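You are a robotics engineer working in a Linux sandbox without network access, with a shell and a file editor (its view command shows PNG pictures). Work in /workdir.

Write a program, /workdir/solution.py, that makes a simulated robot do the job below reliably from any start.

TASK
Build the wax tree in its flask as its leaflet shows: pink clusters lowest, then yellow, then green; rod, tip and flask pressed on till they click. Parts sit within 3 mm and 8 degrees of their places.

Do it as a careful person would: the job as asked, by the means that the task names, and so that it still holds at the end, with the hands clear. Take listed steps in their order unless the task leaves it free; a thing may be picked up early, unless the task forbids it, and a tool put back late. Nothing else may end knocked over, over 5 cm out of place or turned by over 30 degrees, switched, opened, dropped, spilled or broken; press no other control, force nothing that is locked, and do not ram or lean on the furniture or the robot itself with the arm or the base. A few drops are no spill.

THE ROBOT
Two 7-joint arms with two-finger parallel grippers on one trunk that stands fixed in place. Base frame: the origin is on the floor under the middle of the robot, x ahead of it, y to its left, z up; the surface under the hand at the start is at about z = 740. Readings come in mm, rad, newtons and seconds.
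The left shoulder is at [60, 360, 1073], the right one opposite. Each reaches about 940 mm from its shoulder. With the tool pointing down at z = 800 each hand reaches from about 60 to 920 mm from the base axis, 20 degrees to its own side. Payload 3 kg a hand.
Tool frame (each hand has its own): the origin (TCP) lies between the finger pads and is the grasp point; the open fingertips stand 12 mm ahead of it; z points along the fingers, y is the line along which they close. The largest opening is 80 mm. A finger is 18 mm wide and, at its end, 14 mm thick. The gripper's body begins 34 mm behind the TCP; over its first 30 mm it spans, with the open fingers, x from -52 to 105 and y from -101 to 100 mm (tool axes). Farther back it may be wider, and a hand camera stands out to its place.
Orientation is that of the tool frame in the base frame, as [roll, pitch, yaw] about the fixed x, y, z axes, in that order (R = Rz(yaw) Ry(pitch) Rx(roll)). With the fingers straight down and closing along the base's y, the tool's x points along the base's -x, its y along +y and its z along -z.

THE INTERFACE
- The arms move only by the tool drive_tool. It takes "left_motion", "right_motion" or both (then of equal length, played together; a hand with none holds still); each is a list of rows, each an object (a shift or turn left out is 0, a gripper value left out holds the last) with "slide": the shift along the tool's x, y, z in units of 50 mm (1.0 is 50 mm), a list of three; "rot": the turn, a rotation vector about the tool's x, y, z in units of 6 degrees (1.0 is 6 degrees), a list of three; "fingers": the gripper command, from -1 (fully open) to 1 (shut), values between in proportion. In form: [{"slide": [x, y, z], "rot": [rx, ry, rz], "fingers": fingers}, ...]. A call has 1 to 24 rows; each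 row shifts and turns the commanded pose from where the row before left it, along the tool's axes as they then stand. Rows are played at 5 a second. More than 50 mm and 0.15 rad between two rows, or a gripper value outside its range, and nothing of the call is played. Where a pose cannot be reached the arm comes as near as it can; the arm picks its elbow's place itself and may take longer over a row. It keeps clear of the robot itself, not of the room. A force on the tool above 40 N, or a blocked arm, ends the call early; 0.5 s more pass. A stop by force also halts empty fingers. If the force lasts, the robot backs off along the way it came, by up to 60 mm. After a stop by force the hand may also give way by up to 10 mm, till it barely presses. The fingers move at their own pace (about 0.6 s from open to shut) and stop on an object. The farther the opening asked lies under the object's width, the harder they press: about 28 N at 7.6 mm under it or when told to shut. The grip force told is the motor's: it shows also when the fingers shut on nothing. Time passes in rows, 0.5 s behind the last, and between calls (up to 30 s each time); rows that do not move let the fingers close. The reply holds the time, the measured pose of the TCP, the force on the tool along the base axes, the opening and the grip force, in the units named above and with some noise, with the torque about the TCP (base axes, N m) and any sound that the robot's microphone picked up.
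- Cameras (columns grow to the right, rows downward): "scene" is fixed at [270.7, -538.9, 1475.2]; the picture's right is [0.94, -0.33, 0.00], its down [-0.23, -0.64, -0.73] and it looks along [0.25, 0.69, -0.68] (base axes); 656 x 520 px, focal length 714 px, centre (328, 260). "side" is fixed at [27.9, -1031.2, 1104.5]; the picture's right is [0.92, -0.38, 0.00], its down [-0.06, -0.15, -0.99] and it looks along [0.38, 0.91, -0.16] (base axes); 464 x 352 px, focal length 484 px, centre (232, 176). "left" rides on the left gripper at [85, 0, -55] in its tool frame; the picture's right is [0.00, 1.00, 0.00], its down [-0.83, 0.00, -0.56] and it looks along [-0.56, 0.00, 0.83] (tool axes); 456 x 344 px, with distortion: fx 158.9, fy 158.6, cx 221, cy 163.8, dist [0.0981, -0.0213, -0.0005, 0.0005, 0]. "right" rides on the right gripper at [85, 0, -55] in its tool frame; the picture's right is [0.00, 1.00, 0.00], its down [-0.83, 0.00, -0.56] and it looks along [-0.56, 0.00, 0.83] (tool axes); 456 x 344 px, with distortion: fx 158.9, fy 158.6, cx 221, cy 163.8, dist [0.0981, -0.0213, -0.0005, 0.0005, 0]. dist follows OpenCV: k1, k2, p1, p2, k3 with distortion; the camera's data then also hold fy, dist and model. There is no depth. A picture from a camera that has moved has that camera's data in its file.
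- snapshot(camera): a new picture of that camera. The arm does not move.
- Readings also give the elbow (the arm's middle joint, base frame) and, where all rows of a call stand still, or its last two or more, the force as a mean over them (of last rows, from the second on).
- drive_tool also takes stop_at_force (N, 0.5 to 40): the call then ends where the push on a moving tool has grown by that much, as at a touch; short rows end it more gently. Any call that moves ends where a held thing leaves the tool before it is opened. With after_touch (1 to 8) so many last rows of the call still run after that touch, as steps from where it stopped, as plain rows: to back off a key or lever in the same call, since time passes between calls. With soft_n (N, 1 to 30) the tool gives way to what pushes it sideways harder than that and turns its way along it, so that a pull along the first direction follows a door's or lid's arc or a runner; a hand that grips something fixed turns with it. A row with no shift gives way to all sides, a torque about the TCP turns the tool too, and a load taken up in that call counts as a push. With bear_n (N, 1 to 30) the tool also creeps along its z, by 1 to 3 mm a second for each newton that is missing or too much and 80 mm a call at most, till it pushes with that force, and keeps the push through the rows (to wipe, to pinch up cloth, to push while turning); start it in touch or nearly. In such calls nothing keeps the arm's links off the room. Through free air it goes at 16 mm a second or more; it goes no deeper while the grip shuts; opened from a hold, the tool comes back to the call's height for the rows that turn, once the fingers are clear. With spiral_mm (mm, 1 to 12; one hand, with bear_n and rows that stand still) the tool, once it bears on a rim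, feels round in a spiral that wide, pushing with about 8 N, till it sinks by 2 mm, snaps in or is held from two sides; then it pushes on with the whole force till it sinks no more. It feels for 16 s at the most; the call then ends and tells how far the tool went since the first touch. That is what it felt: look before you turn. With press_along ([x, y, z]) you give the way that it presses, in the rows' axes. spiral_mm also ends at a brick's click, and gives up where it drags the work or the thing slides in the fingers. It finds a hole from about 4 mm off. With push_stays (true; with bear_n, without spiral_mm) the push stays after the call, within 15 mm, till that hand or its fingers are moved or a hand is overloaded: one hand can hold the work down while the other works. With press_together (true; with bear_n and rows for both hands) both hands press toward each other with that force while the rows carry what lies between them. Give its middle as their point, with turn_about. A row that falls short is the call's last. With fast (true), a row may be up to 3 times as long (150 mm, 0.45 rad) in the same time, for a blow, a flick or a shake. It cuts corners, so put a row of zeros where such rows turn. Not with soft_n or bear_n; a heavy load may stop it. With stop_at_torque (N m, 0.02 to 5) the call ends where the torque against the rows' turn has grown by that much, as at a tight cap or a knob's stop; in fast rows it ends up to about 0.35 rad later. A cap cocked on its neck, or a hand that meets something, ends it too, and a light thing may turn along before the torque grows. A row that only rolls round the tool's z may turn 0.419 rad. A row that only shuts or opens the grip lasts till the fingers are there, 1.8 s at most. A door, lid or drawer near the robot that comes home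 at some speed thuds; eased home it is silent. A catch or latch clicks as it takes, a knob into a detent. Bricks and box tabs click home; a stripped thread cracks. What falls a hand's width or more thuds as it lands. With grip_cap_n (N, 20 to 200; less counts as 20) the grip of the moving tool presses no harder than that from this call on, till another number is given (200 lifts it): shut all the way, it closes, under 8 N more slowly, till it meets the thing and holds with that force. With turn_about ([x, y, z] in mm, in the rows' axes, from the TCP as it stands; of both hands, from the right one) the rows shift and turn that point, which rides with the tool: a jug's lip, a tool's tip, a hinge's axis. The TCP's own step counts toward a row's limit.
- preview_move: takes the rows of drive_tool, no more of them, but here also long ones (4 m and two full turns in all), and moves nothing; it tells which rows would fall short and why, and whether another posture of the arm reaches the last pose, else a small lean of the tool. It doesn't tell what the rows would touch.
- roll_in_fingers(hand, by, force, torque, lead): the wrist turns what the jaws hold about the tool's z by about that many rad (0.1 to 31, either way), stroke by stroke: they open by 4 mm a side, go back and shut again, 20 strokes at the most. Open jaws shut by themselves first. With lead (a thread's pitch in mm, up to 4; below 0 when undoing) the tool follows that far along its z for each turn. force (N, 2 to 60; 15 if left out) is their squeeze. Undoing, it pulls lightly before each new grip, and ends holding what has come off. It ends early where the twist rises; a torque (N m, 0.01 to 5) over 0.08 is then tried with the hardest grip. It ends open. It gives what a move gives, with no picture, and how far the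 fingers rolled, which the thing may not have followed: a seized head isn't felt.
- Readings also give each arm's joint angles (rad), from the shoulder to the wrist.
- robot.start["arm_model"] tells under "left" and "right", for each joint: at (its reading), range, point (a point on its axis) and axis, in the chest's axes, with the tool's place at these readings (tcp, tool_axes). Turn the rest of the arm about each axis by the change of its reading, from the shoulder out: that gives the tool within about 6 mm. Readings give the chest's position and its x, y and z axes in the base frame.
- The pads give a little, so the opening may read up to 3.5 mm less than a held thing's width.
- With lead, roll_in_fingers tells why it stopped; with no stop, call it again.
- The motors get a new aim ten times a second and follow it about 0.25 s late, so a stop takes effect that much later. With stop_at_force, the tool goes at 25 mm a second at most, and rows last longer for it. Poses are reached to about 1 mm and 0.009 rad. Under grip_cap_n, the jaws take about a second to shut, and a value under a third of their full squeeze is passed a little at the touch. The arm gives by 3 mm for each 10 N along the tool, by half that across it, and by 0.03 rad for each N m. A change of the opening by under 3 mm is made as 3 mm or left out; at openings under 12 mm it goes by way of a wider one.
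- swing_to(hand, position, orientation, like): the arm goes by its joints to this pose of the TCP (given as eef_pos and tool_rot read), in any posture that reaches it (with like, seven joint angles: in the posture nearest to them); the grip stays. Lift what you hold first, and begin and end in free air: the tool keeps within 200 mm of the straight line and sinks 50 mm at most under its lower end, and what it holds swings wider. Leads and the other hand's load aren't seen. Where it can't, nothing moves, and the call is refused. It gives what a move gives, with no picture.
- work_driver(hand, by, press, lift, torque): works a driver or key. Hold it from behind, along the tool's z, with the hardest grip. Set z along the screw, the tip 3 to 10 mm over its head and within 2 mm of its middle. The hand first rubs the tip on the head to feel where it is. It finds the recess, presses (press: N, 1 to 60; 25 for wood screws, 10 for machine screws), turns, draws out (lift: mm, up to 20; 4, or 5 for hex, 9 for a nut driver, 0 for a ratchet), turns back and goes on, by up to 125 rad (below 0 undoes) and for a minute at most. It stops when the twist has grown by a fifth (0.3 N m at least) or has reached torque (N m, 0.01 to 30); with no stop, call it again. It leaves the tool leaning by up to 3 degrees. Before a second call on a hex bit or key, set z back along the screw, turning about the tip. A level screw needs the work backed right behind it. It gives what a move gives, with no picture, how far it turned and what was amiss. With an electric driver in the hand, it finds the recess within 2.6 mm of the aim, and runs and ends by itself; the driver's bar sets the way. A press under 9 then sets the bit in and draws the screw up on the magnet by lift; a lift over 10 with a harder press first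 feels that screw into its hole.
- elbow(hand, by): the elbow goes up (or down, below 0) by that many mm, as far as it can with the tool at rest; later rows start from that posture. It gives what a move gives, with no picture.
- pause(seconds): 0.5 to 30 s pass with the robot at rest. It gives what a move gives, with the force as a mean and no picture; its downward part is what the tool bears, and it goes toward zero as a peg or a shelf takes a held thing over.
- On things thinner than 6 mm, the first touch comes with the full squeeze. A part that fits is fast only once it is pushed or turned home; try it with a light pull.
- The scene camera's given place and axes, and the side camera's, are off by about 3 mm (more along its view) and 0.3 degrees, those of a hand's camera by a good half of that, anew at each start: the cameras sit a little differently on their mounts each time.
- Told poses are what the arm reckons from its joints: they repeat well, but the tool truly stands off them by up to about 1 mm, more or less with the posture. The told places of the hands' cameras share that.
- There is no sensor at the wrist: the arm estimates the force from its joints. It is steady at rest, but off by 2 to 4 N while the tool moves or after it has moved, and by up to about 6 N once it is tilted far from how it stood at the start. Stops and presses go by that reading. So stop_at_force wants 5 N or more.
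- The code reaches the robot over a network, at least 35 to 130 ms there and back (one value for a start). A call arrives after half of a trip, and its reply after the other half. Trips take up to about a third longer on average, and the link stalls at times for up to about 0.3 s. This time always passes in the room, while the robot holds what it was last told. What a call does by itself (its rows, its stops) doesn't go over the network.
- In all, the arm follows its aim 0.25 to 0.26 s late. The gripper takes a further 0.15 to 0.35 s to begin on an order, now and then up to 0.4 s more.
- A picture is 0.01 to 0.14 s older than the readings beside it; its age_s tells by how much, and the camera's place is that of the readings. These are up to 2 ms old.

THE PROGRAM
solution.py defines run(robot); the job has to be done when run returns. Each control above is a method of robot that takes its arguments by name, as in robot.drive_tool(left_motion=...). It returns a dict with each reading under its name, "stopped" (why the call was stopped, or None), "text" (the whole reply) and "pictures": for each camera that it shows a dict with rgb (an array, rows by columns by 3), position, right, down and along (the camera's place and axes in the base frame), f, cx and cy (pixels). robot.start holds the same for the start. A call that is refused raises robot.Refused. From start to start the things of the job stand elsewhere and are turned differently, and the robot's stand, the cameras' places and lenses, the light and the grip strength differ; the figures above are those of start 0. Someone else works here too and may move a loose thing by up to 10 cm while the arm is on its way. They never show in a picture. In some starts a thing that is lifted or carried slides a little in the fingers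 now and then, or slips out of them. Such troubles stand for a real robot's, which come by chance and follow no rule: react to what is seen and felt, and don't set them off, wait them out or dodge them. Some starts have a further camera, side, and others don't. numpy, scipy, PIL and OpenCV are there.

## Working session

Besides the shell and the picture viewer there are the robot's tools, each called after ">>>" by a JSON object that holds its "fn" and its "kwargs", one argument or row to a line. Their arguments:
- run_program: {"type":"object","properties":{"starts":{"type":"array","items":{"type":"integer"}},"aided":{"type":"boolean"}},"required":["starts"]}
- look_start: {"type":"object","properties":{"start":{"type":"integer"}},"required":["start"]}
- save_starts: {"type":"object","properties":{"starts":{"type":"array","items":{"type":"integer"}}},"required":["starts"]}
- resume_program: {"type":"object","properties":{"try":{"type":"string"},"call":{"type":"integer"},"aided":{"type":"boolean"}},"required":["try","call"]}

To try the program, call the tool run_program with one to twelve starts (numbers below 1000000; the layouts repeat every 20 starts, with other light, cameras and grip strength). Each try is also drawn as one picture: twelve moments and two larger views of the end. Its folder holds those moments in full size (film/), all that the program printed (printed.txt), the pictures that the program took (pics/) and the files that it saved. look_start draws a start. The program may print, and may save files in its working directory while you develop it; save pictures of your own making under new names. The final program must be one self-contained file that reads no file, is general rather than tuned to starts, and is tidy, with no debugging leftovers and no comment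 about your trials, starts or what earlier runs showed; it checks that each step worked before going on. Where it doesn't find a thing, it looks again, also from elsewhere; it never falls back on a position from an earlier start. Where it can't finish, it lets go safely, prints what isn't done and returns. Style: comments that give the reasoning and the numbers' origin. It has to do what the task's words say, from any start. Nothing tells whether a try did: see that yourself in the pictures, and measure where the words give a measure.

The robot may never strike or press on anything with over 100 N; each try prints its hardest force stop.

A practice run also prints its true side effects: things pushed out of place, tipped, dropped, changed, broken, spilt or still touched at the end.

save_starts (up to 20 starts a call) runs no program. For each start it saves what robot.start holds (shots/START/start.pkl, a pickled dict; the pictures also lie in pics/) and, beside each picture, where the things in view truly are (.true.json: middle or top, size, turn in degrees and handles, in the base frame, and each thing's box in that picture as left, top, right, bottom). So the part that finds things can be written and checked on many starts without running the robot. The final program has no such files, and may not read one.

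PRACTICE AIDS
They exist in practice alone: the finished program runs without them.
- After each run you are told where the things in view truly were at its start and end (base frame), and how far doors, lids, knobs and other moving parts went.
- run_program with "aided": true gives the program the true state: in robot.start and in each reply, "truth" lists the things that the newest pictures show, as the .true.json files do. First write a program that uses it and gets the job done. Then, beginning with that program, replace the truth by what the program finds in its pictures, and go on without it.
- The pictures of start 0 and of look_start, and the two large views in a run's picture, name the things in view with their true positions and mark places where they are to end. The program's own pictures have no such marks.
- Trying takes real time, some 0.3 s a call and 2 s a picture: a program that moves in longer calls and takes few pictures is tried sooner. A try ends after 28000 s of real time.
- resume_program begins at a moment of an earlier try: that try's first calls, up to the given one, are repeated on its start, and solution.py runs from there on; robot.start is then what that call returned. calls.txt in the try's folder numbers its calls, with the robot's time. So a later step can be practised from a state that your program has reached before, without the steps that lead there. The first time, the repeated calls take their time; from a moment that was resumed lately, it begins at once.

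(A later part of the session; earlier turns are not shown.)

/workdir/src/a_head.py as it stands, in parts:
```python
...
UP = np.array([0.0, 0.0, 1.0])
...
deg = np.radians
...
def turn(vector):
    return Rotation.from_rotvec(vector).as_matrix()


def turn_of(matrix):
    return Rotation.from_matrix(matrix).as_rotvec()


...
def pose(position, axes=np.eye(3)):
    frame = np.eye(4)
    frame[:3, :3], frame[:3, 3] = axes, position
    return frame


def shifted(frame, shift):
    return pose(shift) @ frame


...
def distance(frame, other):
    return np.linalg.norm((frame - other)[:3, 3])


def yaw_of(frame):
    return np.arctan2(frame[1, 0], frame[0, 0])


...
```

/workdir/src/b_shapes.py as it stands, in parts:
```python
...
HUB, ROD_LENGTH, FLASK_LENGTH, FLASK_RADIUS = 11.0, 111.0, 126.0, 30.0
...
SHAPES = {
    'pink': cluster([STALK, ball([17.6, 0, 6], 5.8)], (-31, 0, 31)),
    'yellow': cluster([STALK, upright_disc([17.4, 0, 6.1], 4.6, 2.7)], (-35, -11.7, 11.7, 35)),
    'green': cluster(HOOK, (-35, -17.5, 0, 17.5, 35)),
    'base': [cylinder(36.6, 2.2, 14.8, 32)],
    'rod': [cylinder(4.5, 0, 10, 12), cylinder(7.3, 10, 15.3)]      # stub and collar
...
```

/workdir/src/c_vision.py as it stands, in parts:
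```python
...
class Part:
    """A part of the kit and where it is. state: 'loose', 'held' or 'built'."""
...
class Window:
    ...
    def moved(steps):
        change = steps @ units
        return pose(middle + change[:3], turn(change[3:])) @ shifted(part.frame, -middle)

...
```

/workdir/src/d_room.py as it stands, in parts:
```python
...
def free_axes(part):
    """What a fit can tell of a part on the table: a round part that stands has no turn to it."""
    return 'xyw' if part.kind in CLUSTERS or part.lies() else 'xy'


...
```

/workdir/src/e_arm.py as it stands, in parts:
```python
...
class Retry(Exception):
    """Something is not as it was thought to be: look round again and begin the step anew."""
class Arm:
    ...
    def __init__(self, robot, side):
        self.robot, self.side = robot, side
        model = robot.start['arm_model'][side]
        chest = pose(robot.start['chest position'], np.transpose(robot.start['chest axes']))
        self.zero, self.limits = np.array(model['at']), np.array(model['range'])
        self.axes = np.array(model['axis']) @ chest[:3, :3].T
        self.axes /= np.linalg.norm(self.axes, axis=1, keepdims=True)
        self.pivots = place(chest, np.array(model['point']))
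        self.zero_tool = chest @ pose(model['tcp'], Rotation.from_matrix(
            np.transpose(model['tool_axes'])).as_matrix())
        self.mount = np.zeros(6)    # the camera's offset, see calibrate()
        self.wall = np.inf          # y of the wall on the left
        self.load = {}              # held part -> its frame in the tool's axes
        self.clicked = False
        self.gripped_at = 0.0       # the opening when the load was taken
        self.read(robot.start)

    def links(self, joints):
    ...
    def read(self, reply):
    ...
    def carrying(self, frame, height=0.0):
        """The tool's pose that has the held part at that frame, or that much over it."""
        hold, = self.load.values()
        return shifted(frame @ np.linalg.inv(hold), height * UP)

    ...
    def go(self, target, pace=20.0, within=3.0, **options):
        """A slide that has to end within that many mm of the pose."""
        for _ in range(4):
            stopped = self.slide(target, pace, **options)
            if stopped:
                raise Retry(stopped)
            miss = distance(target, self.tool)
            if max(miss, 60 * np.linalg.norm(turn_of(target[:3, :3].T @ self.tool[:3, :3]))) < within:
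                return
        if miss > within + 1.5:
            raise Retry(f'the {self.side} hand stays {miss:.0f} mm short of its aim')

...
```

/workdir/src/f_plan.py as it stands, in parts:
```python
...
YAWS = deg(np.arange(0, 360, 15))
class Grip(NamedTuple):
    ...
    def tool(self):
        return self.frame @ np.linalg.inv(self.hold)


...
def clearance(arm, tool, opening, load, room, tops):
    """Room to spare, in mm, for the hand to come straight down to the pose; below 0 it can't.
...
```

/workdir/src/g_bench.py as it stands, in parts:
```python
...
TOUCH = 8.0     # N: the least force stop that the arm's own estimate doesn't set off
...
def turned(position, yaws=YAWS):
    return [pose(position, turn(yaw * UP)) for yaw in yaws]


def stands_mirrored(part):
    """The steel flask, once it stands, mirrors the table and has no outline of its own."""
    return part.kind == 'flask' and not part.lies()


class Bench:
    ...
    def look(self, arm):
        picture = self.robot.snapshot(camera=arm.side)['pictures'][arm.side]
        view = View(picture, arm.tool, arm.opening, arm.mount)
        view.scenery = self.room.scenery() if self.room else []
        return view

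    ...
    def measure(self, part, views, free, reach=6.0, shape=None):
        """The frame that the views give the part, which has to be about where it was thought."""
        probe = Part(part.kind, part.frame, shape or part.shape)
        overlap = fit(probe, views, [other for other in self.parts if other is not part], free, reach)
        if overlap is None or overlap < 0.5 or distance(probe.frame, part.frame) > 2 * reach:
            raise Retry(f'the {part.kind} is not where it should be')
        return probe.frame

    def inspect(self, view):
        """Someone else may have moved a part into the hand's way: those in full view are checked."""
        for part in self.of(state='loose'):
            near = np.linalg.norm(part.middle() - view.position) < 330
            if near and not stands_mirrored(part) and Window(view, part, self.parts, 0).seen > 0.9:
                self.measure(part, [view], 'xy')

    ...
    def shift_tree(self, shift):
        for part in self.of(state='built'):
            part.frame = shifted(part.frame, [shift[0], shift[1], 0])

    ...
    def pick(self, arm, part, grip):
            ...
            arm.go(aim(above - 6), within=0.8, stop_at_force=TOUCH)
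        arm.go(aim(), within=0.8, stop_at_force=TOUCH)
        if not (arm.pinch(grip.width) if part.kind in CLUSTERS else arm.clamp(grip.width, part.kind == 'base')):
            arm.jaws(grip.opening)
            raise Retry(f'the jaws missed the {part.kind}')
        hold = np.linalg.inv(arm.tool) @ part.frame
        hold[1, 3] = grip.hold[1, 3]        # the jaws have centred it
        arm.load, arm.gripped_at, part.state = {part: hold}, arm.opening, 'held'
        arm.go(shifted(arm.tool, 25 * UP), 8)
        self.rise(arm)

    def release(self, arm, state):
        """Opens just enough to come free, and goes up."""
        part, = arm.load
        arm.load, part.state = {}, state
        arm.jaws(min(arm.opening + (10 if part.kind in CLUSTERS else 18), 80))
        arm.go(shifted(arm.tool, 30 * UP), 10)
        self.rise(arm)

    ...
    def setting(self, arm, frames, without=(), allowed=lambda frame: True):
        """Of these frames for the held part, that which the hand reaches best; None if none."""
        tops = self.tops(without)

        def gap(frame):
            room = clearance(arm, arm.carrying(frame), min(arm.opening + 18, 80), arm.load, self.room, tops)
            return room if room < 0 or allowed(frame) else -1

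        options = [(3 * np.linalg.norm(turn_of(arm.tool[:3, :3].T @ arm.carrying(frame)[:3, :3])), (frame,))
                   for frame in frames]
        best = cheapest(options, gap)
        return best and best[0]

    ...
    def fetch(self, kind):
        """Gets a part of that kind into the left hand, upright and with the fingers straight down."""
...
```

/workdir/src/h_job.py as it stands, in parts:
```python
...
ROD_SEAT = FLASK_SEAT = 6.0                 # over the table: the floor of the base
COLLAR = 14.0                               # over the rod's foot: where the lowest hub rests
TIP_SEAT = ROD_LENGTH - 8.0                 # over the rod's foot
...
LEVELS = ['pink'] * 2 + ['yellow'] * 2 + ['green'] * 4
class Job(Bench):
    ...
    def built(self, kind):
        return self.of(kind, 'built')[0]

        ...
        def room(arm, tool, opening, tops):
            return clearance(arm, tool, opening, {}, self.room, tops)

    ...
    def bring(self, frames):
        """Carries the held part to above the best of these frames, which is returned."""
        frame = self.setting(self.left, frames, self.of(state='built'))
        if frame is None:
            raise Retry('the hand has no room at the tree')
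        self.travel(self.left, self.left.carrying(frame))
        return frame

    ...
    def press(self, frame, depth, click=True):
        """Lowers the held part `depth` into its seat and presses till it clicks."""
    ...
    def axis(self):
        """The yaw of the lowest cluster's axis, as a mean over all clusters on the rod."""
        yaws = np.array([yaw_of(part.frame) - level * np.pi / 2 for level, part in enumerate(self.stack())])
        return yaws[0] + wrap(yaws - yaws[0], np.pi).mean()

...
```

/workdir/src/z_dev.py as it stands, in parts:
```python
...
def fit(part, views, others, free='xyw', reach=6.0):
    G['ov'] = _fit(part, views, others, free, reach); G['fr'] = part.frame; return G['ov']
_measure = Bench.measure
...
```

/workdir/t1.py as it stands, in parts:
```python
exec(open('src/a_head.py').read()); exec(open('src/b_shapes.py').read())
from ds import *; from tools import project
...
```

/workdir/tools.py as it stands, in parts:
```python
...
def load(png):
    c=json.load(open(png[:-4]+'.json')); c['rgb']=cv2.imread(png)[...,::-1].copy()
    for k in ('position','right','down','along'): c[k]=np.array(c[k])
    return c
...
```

```bash
cd /workdir && cat src/h_job.py src/z_dev.py
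```

```text
# ------------------------------------------------------------------------------------------- job
# Heights of the parts' feet in the finished tree, and how deep each goes into or over its seat.
ROD_SEAT = FLASK_SEAT = 6.0                 # over the table: the floor of the base
COLLAR = 14.0                               # over the rod's foot: where the lowest hub rests
TIP_SEAT = ROD_LENGTH - 8.0                 # over the rod's foot
SLEEVE_SEAT = FLASK_LENGTH - 12.0           # over the flask's foot
LEVELS = ['pink'] * 2 + ['yellow'] * 2 + ['green'] * 4


class Job(Bench):
    """The leaflet's steps. Each can be begun anew after a Retry."""

    def built(self, kind):
        return self.of(kind, 'built')[0]

    def stack(self):
        return sorted((part for part in self.of(state='built') if part.kind in CLUSTERS),
                      key=lambda part: part.frame[2, 3])

    def suits(self, foot):
        """Whether the hand can work at a tree there from all sides, and still take every part."""
        def room(arm, tool, opening, tops):
            return clearance(arm, tool, opening, {}, self.room, tops)

        things = self.room.things
        for yaw in YAWS[:12:2]:
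            if all(room(self.left, pose(foot + 85 * UP, hand_axes(yaw + half)), 80, things) < 10
                   for half in (0, np.pi)):
                return False
        tops = np.vstack([things, cylinder(37, 0, 16) + foot, cylinder(24, 60, 108) + foot,
                          circle(8, 124) + foot])
        return all(any(room(arm, grip.tool(), grip.opening, tops) > 3
                       for arm in (self.left, self.right) for grip in grips(part))
                   for part in self.of(state='loose') if part.kind not in ('base', 'rod')
                   and np.linalg.norm(part.middle() - foot) < 250)

    def set_base(self):
        if not self.of('base'):
            raise Retry('the base is not in view')
        if not self.suits(self.of('base')[0].frame[:3, 3]):
            self.fetch('base')
            self.put_down(self.left, self.suits)
        self.of('base')[0].state = 'built'

    def bring(self, frames):
        """Carries the held part to above the best of these frames, which is returned."""
        frame = self.setting(self.left, frames, self.of(state='built'))
        if frame is None:
            raise Retry('the hand has no room at the tree')
        self.travel(self.left, self.left.carrying(frame))
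        return frame

    def check_load(self, view, free):
        """Measures how the part sits in the hand."""
        part, = self.left.load
        frame = self.measure(part, [view], free, 3)
        self.left.load[part] = np.linalg.inv(self.left.tool) @ frame

    def follow_rod(self, view):
        """Measures where the tree stands by what shows of the rod; returns the rod's foot."""
        rod = self.built('rod')
        bare = rod.shape[1 + len(self.stack()):]
        self.shift_tree((self.measure(rod, [view], 'xy', 4, bare) - rod.frame)[:3, 3])
        return rod.frame[:3, 3]

    def press(self, frame, depth, click=True):
        """Lowers the held part `depth` into its seat and presses till it clicks."""
        arm, (part,) = self.left, self.left.load
        arm.go(arm.carrying(frame, depth + 2), within=0.5, stop_at_force=TOUCH)
        arm.clicked = False
        # Push fits take 5 to 25 N, and the arm gives by 3 mm for each 10 N.
        for force in (10, 20, 30, 36) if click else (8,):
            arm.slide(arm.carrying(frame, -3 - 0.3 * force), 2, stop_at_force=force)
            if arm.clicked or part.frame[2, 3] - frame[2, 3] > depth - 2:
                break
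        if not (arm.clicked if click else part.frame[2, 3] - frame[2, 3] < 3):
            raise Retry(f'the {part.kind} did not go home')
        self.shift_tree((part.frame - frame)[:3, 3])
        part.frame = pose([*part.frame[:2, 3], frame[2, 3]], frame[:3, :3])
        self.release(arm, 'built')

    def press_rod(self):
        arm, rod, base = self.left, self.fetch('rod'), self.built('base')
        frame = self.bring(turned(base.frame[:3, 3] + ROD_SEAT * UP))
        views = [self.look(arm)]
        base.frame = self.measure(base, views, 'xy', 8)
        arm.go(arm.carrying(pose(base.frame[:3, 3], frame[:3, :3]), 50), stop_at_force=TOUCH)
        views.append(self.look(arm))
        base.frame = self.measure(base, views, 'xy', 3)
        self.measure(rod, views[1:], 'z', 3)
        self.press(pose(base.frame[:3, 3] + ROD_SEAT * UP, frame[:3, :3]), 10)

        # Two looks from sides a quarter turn apart give the height of the rod's top.
        views = [self.look(arm)]
        sides = [pose(arm.tool[:3, 3], turn(yaw * UP) @ arm.tool[:3, :3]) for yaw in deg([90, -90])]
        side = max(sides, key=lambda tool: clearance(arm, tool, 80, {}, self.room, self.room.things))
        views += self.views(arm, [side])
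        rod.frame = self.measure(rod, views, 'xyz', 3)

    def thread(self, level):
        """Lowers a cluster as far down the rod as the palm allows and lets it slide home."""
        arm, part, stack = self.left, self.fetch(LEVELS[level]), self.stack()
        foot, rest = self.built('rod').frame[:3, 3], COLLAR + level * HUB
        yaws = self.axis() + level * np.pi / 2 + np.array([0, np.pi]) if stack else YAWS
        lowest = max(rest + 1.5, ROD_LENGTH + 6 - 34 - 15)
        axes = self.bring(turned(foot + lowest * UP, yaws))[:3, :3]
        view = self.look(arm)
        self.check_load(view, 'xyw')
        foot = self.follow_rod(view)
        arm.go(arm.carrying(pose(foot, axes), ROD_LENGTH + 3), within=0.5, stop_at_force=TOUCH)
        arm.go(arm.carrying(pose(foot, axes), lowest), 4, within=1, stop_at_force=TOUCH)
        part.frame = pose(foot + rest * UP, axes)
        self.release(arm, 'built')
        view = self.look(arm)
        self.follow_rod(view)
        try:
            frame = self.measure(part, [view], 'zw', 4)
        except Retry:
            part.state = 'loose'
            raise
        part.frame = pose(part.frame[:3, 3], frame[:3, :3])

    def axis(self):
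        """The yaw of the lowest cluster's axis, as a mean over all clusters on the rod."""
        yaws = np.array([yaw_of(part.frame) - level * np.pi / 2 for level, part in enumerate(self.stack())])
        return yaws[0] + wrap(yaws - yaws[0], np.pi).mean()

    def press_tip(self):
        self.fetch('tip')
        axes = self.bring(turned(self.built('rod').frame[:3, 3] + TIP_SEAT * UP))[:3, :3]
        view = self.look(self.left)
        self.check_load(view, 'xy')
        self.press(pose(self.follow_rod(view) + TIP_SEAT * UP, axes), 8)
        tip = self.built('tip')
        self.shift_tree((self.measure(tip, [self.look(self.left)], 'xy', 3) - tip.frame)[:3, 3])

    def press_flask(self):
        self.fetch('flask')
        base = self.built('base')
        frame = self.bring(turned(base.frame[:3, 3] + FLASK_SEAT * UP))
        self.measure(base, [self.look(self.left)], 'xy', 3)
        self.press(frame, 10)

    def set_sleeve(self):
        self.fetch('sleeve')
        frame = self.bring(turned(self.built('flask').frame[:3, 3] + SLEEVE_SEAT * UP))
        self.check_load(self.look(self.left), 'xy')
        self.press(frame, 12, click=False)
        self.measure(self.built('sleeve'), [self.look(self.left)], 'z', 2)

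    def recover(self):
        """Gets the hands clear and empty and finds everything anew. The rod cannot be put down."""
        for arm in (self.left, self.right):
            if arm.load and arm.opening < arm.gripped_at - 2:       # the jaws have run on: it is gone
                self.release(arm, 'loose')
            self.rise(arm)
            if any(part.kind != 'rod' for part in arm.load):
                self.put_down(arm)
        self.survey()

    def steps(self):
        """(name, action) in the leaflet's order."""
        clusters = [(f'cluster {level + 1} ({kind})', lambda level=level: self.thread(level))
                    for level, kind in enumerate(LEVELS)]
        return [('base', self.set_base), ('rod', self.press_rod), *clusters, ('tip', self.press_tip),
                ('flask', self.press_flask), ('sleeve', self.set_sleeve)]


def run(robot):
    job = Job(robot)
    todo, tries = job.steps(), 0
    try:
        job.survey()
        while todo:
            name, step = todo[0]
            try:
                if tries:
                    job.recover()
                step()
                todo, tries = todo[1:], 0
            except Retry as trouble:
                print(f'{name}: {trouble}')
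                tries += 1
                if tries > 5:
                    raise Unfinished(f'the {name} failed {tries} times') from trouble
        print('The tree stands in its flask.')
    except Unfinished as trouble:
        print(f'Not done: {", ".join(name for name, _ in todo)}; {trouble}.')


# ======== dev instrumentation
import pickle, time, traceback
np.set_printoptions(precision=1, suppress=True, linewidth=200)
KIND = {'bead': 'pink', 'disc': 'yellow', 'earring': 'green', 'sprue base': 'base', 'sprue rod': 'rod', 'wax tip': 'tip', 'casting': 'flask', 'flask sleeve': 'sleeve'}
G = dict(truth=[], n=0, t=0, log=[], maxtries=None)
def P(*a): print('[%d %.0fs]' % (G['n'], G['t']), *a)
def true_of(part, frame=None):
    m = Part(part.kind, part.frame if frame is None else frame).middle()
    c = [t for t in G['truth'] if any(t['name'].startswith(n) and k == part.kind for n, k in KIND.items())]
    if not c: return ''
    t = min(c, key=lambda t: np.linalg.norm(m - t['centre']))
    f = part.frame if frame is None else frame
    lying = part.kind == 'flask' and abs(f[2, 2]) < .5
    dz = m[2] - t['centre'][2] if lying else f[2, 3] - t['foot_top_z'][0]
    dy = np.degrees(wrap(yaw_of(f) - deg(t['yaw']), np.pi)) if part.kind in CLUSTERS else 0
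    return 'err %.1f %.1f %.1f yaw %.1f tilt %s' % (*(m - t['centre'])[:2], dz, dy, t['tilt'])
class Spy:
    def __init__(self, robot): self._r = robot; self.start = robot.start; self.Refused = robot.Refused
    def __getattr__(self, name):
        def call(**k):
            G['n'] += 1
            r = getattr(self._r, name)(**k)
            if r.get('truth'): G['truth'] = r['truth']
            if 'time' in r: G['t'] = r['time']
            if r.get('stopped'): P('STOP', name, str(r['stopped'])[:110], r.get('left_eef_pos'), r.get('left_ft_force'))
            for line in r['text'].splitlines():
                if line.startswith('heard'): P(line)
            return r
        return call
_look = Bench.look
def look(self, arm):
    v = _look(self, arm); G['log'].append((G['n'], arm.side, v.picture, arm.tool.copy(), arm.opening, arm.mount.copy(), [(p.kind, p.frame.copy(), p.state) for p in self.parts], G['truth'])); return v
Bench.look = look
_fit = fit
def fit(part, views, others, free='xyw', reach=6.0):
    G['ov'] = _fit(part, views, others, free, reach); G['fr'] = part.frame; return G['ov']
_measure = Bench.measure
def measure(self, part, views, free, reach=6.0, shape=None):
    try: return _measure(self, part, views, free, reach, shape)
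    finally:
        ov = G['ov'] or -1
        if not G.get('quiet') or ov < .6:
            P('  meas', part.kind, part.state, free, 'ov %.2f' % ov, 'd', (G['fr'] - part.frame)[:3, 3], 'rot', np.degrees(turn_of(G['fr'][:3, :3] @ part.frame[:3, :3].T)), true_of(part, G['fr']))
Bench.measure = measure
_inspect = Bench.inspect
def inspect(self, view):
    G['quiet'] = True
    try: _inspect(self, view)
    finally: G['quiet'] = False
Bench.inspect = inspect
_pick = Bench.pick
def pick(self, arm, part, grip):
    P('PICK', arm.side, part.kind, part.middle(), 'cost %.0f w %.1f' % (grip.cost, grip.width), 'z', grip.tool()[:3, 2].round(2).tolist())
    _pick(self, arm, part, grip); P('  holds', arm.opening, arm.squeeze)
Bench.pick = pick
_rel = Bench.release
def release(self, arm, state):
    part, = arm.load; P('RELEASE', part.kind, state, 'tcp', arm.tool[:3, 3], 'grip', arm.opening, arm.squeeze); _rel(self, arm, state)
Bench.release = release
_survey = Bench.survey
def survey(self):
    _survey(self); P('SURVEY', len(self.parts), 'missing', [k for k in KIT if len(self.of(k)) < KIT[k]], 'left', self.room.left, 'ceil', self.ceiling(self.left), self.ceiling(self.right))
Bench.survey = survey
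_run = run
_init = Job.__init__
def init(self, robot): _init(self, robot); G['job'] = self
Job.__init__ = init
def run(robot):
    import io, contextlib
    t0 = time.process_time(); buf = io.StringIO()
    with contextlib.redirect_stdout(buf):
        try: _run(Spy(robot))
        except Exception: print(traceback.format_exc())
    open('log.txt', 'w').write(buf.getvalue())
    lines = buf.getvalue().splitlines()
    print('\n'.join(l[:130] for l in (lines[-40:] if G.get('all') else [l for l in lines if not l.startswith('[')][-8:])))
    P('cpu %.0f' % (time.process_time() - t0))
    room = G['job'].room
    pickle.dump((G['log'], room and room.__dict__), open('data.pkl', 'wb'))
```

```bash
cd /workdir && cat mk.sh exp.sh lk.py && python - <<'E'
import re
p='src/h_job.py'; s=open(p).read()
old=s[s.index("    def check_load(self, view, free):"):s.index("    def press(self, frame, depth")]
new='''    def rod_top(self, views, free):
        """The rod's frame by the views of its upper end, which is what the parts must meet."""
        rod = self.built('rod')
        bare = SHAPES['rod'][2 + len(self.stack()):]
        rest = Part('rod', rod.frame, SHAPES['rod'][1:2] + bare[:-5])    # red too, so it is masked
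        return self.measure(Part('rod', rod.frame, bare[-6:]), views, free, 4,
                            [rest] + [part for part in self.parts if part is not rod])

    def look_at_tree(self):
        """Two views a quarter turn apart, since each is sure only of what lies across it."""
        arm = self.left
        views = [self.look(arm)]
        sides = [pose(arm.tool[:3, 3], turn(yaw * UP) @ arm.tool[:3, :3]) for yaw in deg([90, -90])]
        side = max(sides, key=lambda tool: clearance(arm, tool, 80, {}, self.room, self.room.things))
        return views + self.views(arm, [side])

    def follow_rod(self, views):
        rod = self.built('rod')
        frame = self.rod_top(views, 'xy' if self.stack() else 'xyz')
        self.shift_tree((frame - rod.frame)[:3, 3])
        rod.frame = frame

    def check_approach(self):
        """A last look from over the tree: neither it nor the part in the hand may have moved."""
        view = self.look(self.left)
        self.check_load(self.left, view)
        if distance(self.rod_top([view], 'xy'), self.built('rod').frame) > 3:
            raise Retry('the tree has been moved')

'''
s=s.replace(old,new)
old=s[s.index("        self.measure(rod, views[1:], 'z', 3)"):s.index("    def axis(self):")]
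new='''        self.check_load(arm, views[1])
        self.press(pose(base.frame[:3, 3] + ROD_SEAT * UP, frame[:3, :3]), 10)
        self.follow_rod(self.look_at_tree())

    def thread(self, level):
        """Lowers a cluster as far down the rod as the palm allows and lets it slide home."""
        arm, part, stack = self.left, self.fetch(LEVELS[level]), self.stack()
        foot, rest = self.built('rod').frame[:3, 3], COLLAR + level * HUB
        yaws = self.axis() + level * np.pi / 2 + np.array([0, np.pi]) if stack else YAWS
        lowest = max(rest + 1.5, ROD_LENGTH + 6 - 34 - 15)
        axes = self.bring(turned(foot + lowest * UP, yaws))[:3, :3]
        self.check_approach()
        arm.go(arm.carrying(pose(foot, axes), ROD_LENGTH + 3), within=0.5, stop_at_force=TOUCH)
        arm.go(arm.carrying(pose(foot, axes), lowest), 4, within=1, stop_at_force=TOUCH)
        part.frame = pose(foot + rest * UP, axes)
        self.release(arm, 'built')
        views = self.look_at_tree()
        self.follow_rod(views)
        try:
            frame = self.measure(part, views, 'zw', 4)
        except Retry:
            part.state = 'loose'
            raise
        part.frame = pose(part.frame[:3, 3], frame[:3, :3])

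'''
s=s.replace(old,new)
old=s[s.index("        view = self.look(self.left)\n        self.check_load(view, 'xy')"):s.index("    def press_flask")]
new='''        self.check_approach()
        self.press(pose(self.built('rod').frame[:3, 3] + TIP_SEAT * UP, axes), 8)
        tip = self.built('tip')
        self.shift_tree((self.measure(tip, self.look_at_tree(), 'xyz', 3) - tip.frame)[:3, 3])

'''
s=s.replace(old,new)
s=s.replace("self.check_load(self.look(self.left), 'xy')","self.check_load(self.left, self.look(self.left))")
open(p,'w').write(s)

p='src/g_bench.py'; s=open(p).read()
old=s[s.index("    def measure(self"):s.index("    def inspect(")]
new='''    def measure(self, part, views, free, reach=6.0, others=None):
        """The frame that the views give the part, which has to be about where it was thought."""
        probe = Part(part.kind, part.frame, part.shape)
        others = others or [other for other in self.parts if other is not part]
        overlap = fit(probe, views, others, free, reach)
        if overlap is None or overlap < 0.5 or distance(probe.frame, part.frame) > 2 * reach:
            raise Retry(f'the {part.kind} is not where it should be')
        return probe.frame

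    def seen_hold(self, arm, view):
        """The held part's frame in the tool's axes as the view has it. The fingers' shade puts that
        off by up to 2 mm, so it only serves to be compared with another such look."""
        (part, hold), = arm.load.items()
        if stands_mirrored(part):
            return hold
        return np.linalg.inv(arm.tool) @ self.measure(part, [view], free_axes(part), 4)

    def check_load(self, arm, view):
        """The part must sit in the fingers as it did when they closed."""
        (part, hold), = arm.load.items()
        seen = self.seen_hold(arm, view)
        if distance(seen, arm.first_seen) > 1.8 or angle_between(seen, arm.first_seen) > deg(4):
            raise Retry(f'the {part.kind} has slid in the fingers')

'''
s=s.replace(old,new)
s=s.replace("""        arm.go(shifted(arm.tool, 25 * UP), 8)
""","""        arm.first_seen = self.seen_hold(arm, self.look(arm))
        arm.go(shifted(arm.tool, 25 * UP), 8)
""")
s=s.replace("(3 * np.linalg.norm(turn_of(arm.tool[:3, :3].T @ arm.carrying(frame)[:3, :3])), (frame,))\n                   for frame in frames]","(3 * angle_between(arm.tool, arm.carrying(frame)), (frame,)) for frame in frames]")
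open(p,'w').write(s)

p='src/a_head.py'; s=open(p).read()
s=s.replace('''def yaw_of(frame):''','''def angle_between(frame, other):
    return np.linalg.norm(turn_of(frame[:3, :3].T @ other[:3, :3]))


def yaw_of(frame):''')
open(p,'w').write(s)
p='src/e_arm.py'; s=open(p).read()
s=s.replace("60 * np.linalg.norm(turn_of(target[:3, :3].T @ self.tool[:3, :3]))","60 * angle_between(target, self.tool)")
s=s.replace("""        self.read(robot.start)
""","""        self.first_seen = None      # how the load then showed in the hand's camera
        self.read(robot.start)
""")
open(p,'w').write(s)
p='src/z_dev.py'; s=open(p).read()
s=s.replace("def measure(self, part, views, free, reach=6.0, shape=None):\n    try: return _measure(self, part, views, free, reach, shape)","def measure(self, part, views, free, reach=6.0, others=None):\n    try: return _measure(self, part, views, free, reach, others)")
open(p,'w').write(s)
E
./mk.sh dev && python -c "import solution"
```

```text
#!/bin/sh
# mk.sh [dev]: builds solution.py from src
cd /workdir; cat src/[a-y]_*.py > solution.py; [ "$1" = dev ] && cat src/z_dev.py >> solution.py; python3 -m py_compile solution.py
#!/bin/sh
# exp.sh file.py : solution = src + dev + file (which redefines _run)
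cd /workdir; ./mk.sh dev; echo "G[\"all\"] = True" >> solution.py; cat $1 >> solution.py; python3 -m py_compile solution.py
# lk.py RUN n1,n2.. [cols] [scale] [crop]: looks (by call number) with the model outlines
import sys
exec(open('tb.py').read())
d=sorted(glob.glob(f'runs/{sys.argv[1]}*'))[0]; log,room=pickle.load(open(d+'/data.pkl','rb'))
ns=[int(x) for x in sys.argv[2].split(',')]; cols=int(sys.argv[3]) if len(sys.argv)>3 else 3; sc=float(sys.argv[4]) if len(sys.argv)>4 else 1
crop=int(sys.argv[5]) if len(sys.argv)>5 else 0
ims=[]
for n in ns:
    e=min(log,key=lambda e:abs(e[0]-n)); im=cv2.resize(e[2]['rgb'][...,::-1],None,fx=sc,fy=sc,interpolation=cv2.INTER_CUBIC)
    v=View(e[2],e[3],e[4],e[5])
    for k,f,s in e[6]:
        if s=='loose' and crop: continue
        m=v.draw([place(f,p) for p in SHAPES[k]]); m=cv2.resize(m,None,fx=sc,fy=sc)>0.5
        cv2.drawContours(im,cv2.findContours(m.astype(np.uint8),cv2.RETR_EXTERNAL,cv2.CHAIN_APPROX_NONE)[0],-1,dict(loose=(0,255,255),held=(255,255,0),built=(255,255,255))[s],1)
    if crop: im=im[int((170-crop)*sc):int((170+crop)*sc),int((221-crop)*sc):int((221+crop)*sc)].copy()
    cv2.putText(im,str(e[0]),(4,14),0,.5,(0,255,255),1); ims.append(im)
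while len(ims)%cols: ims.append(ims[0]*0)
cv2.imwrite('v/a.png',np.vstack([np.hstack(ims[i:i+cols]) for i in range(0,len(ims),cols)]))
```

>>> {"fn": "run_program", "kwargs": {
  "starts": [3],
  "aided": true
}}

```text
start 3: the program ran to its end; ended at 1510 s after 998 calls; force stops 0; side effects: none; picture: runs/033_start3/film.png
truly, at the start (base frame, mm): sprue base middle [386.0, 56.0, 748.0], turned 145.0 degrees; bead cluster middle [423.0, 467.0, 746.0], turned -52.0 degrees; bead cluster middle [369.0, 273.0, 746.0], turned 162.0 degrees; disc cluster middle [445.0, 153.0, 746.0], turned 41.0 degrees; disc cluster middle [605.0, 54.0, 746.0], turned -107.0 degrees; earring cluster middle [593.0, 365.0, 746.0], turned 178.0 degrees; earring cluster middle [539.0, 210.0, 746.0], turned 20.0 degrees; earring cluster middle [601.0, 442.0, 746.0], turned -137.0 degrees; earring cluster middle [660.0, 300.0, 746.0], turned 134.0 degrees; flask sleeve middle [497.0, 23.0, 757.0], turned -8.0 degrees; sprue rod middle [605.0, 120.0, 805.0], turned -90.0 degrees; wax tip middle [546.0, 136.0, 747.0], turned -83.0 degrees; casting flask middle [659.0, -57.0, 770.0], turned 26.0 degrees; hatch panel middle [590.0, -163.0, 786.0], turned 180.0 degrees; barrel panel middle [590.0, -205.0, 786.0], turned 0.0 degrees; barrel panel middle [590.0, -243.0, 786.0], turned 0.0 degrees
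truly, at the end (base frame, mm): sprue base middle [386.0, 57.0, 748.0], turned 145.0 degrees; bead cluster middle [385.0, 57.0, 766.0], turned -48.0 degrees; bead cluster middle [385.0, 57.0, 777.0], turned -137.0 degrees; disc cluster middle [385.0, 57.0, 788.0], turned -49.0 degrees; disc cluster middle [385.0, 57.0, 799.0], turned -121.0 degrees; earring cluster middle [386.0, 57.0, 810.0], turned 136.0 degrees; earring cluster middle [386.0, 57.0, 821.0], turned 46.0 degrees; earring cluster middle [449.0, 270.0, 746.0], turned -50.0 degrees; earring cluster middle [449.0, 270.0, 757.0], turned 125.0 degrees; flask sleeve middle [497.0, 23.0, 757.0], turned -8.0 degrees; sprue rod middle [386.0, 57.0, 802.0], turned -90.0 degrees; wax tip middle [546.0, 136.0, 747.0], turned -83.0 degrees; casting flask middle [659.0, -57.0, 770.0], turned 26.0 degrees; wax tree leaflet middle [831.0, 273.0, 873.0], turned -95.0 degrees; bearing bush middle [358.0, -325.0, 748.0], turned -90.0 degrees; contact ring middle [415.0, -354.0, 746.0], turned -90.0 degrees
cluster 6 (green): the green has slid in the fingers
cluster 7 (green): the green is not where it should be
cluster 7 (green): stopped in row 10 (left hand): the force on the tool changed by as much as was asked; the commanded pose now li
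cluster 7 (green): the green is not where it should be
cluster 7 (green): the green is not where it should be
cluster 7 (green): the green is not where it should be
cluster 7 (green): the green is not where it should be
Not done: cluster 7 (green), cluster 8 (green), tip, flask, sleeve; the cluster 7 (green) failed 6 times.
[998 1510s] cpu 104
```

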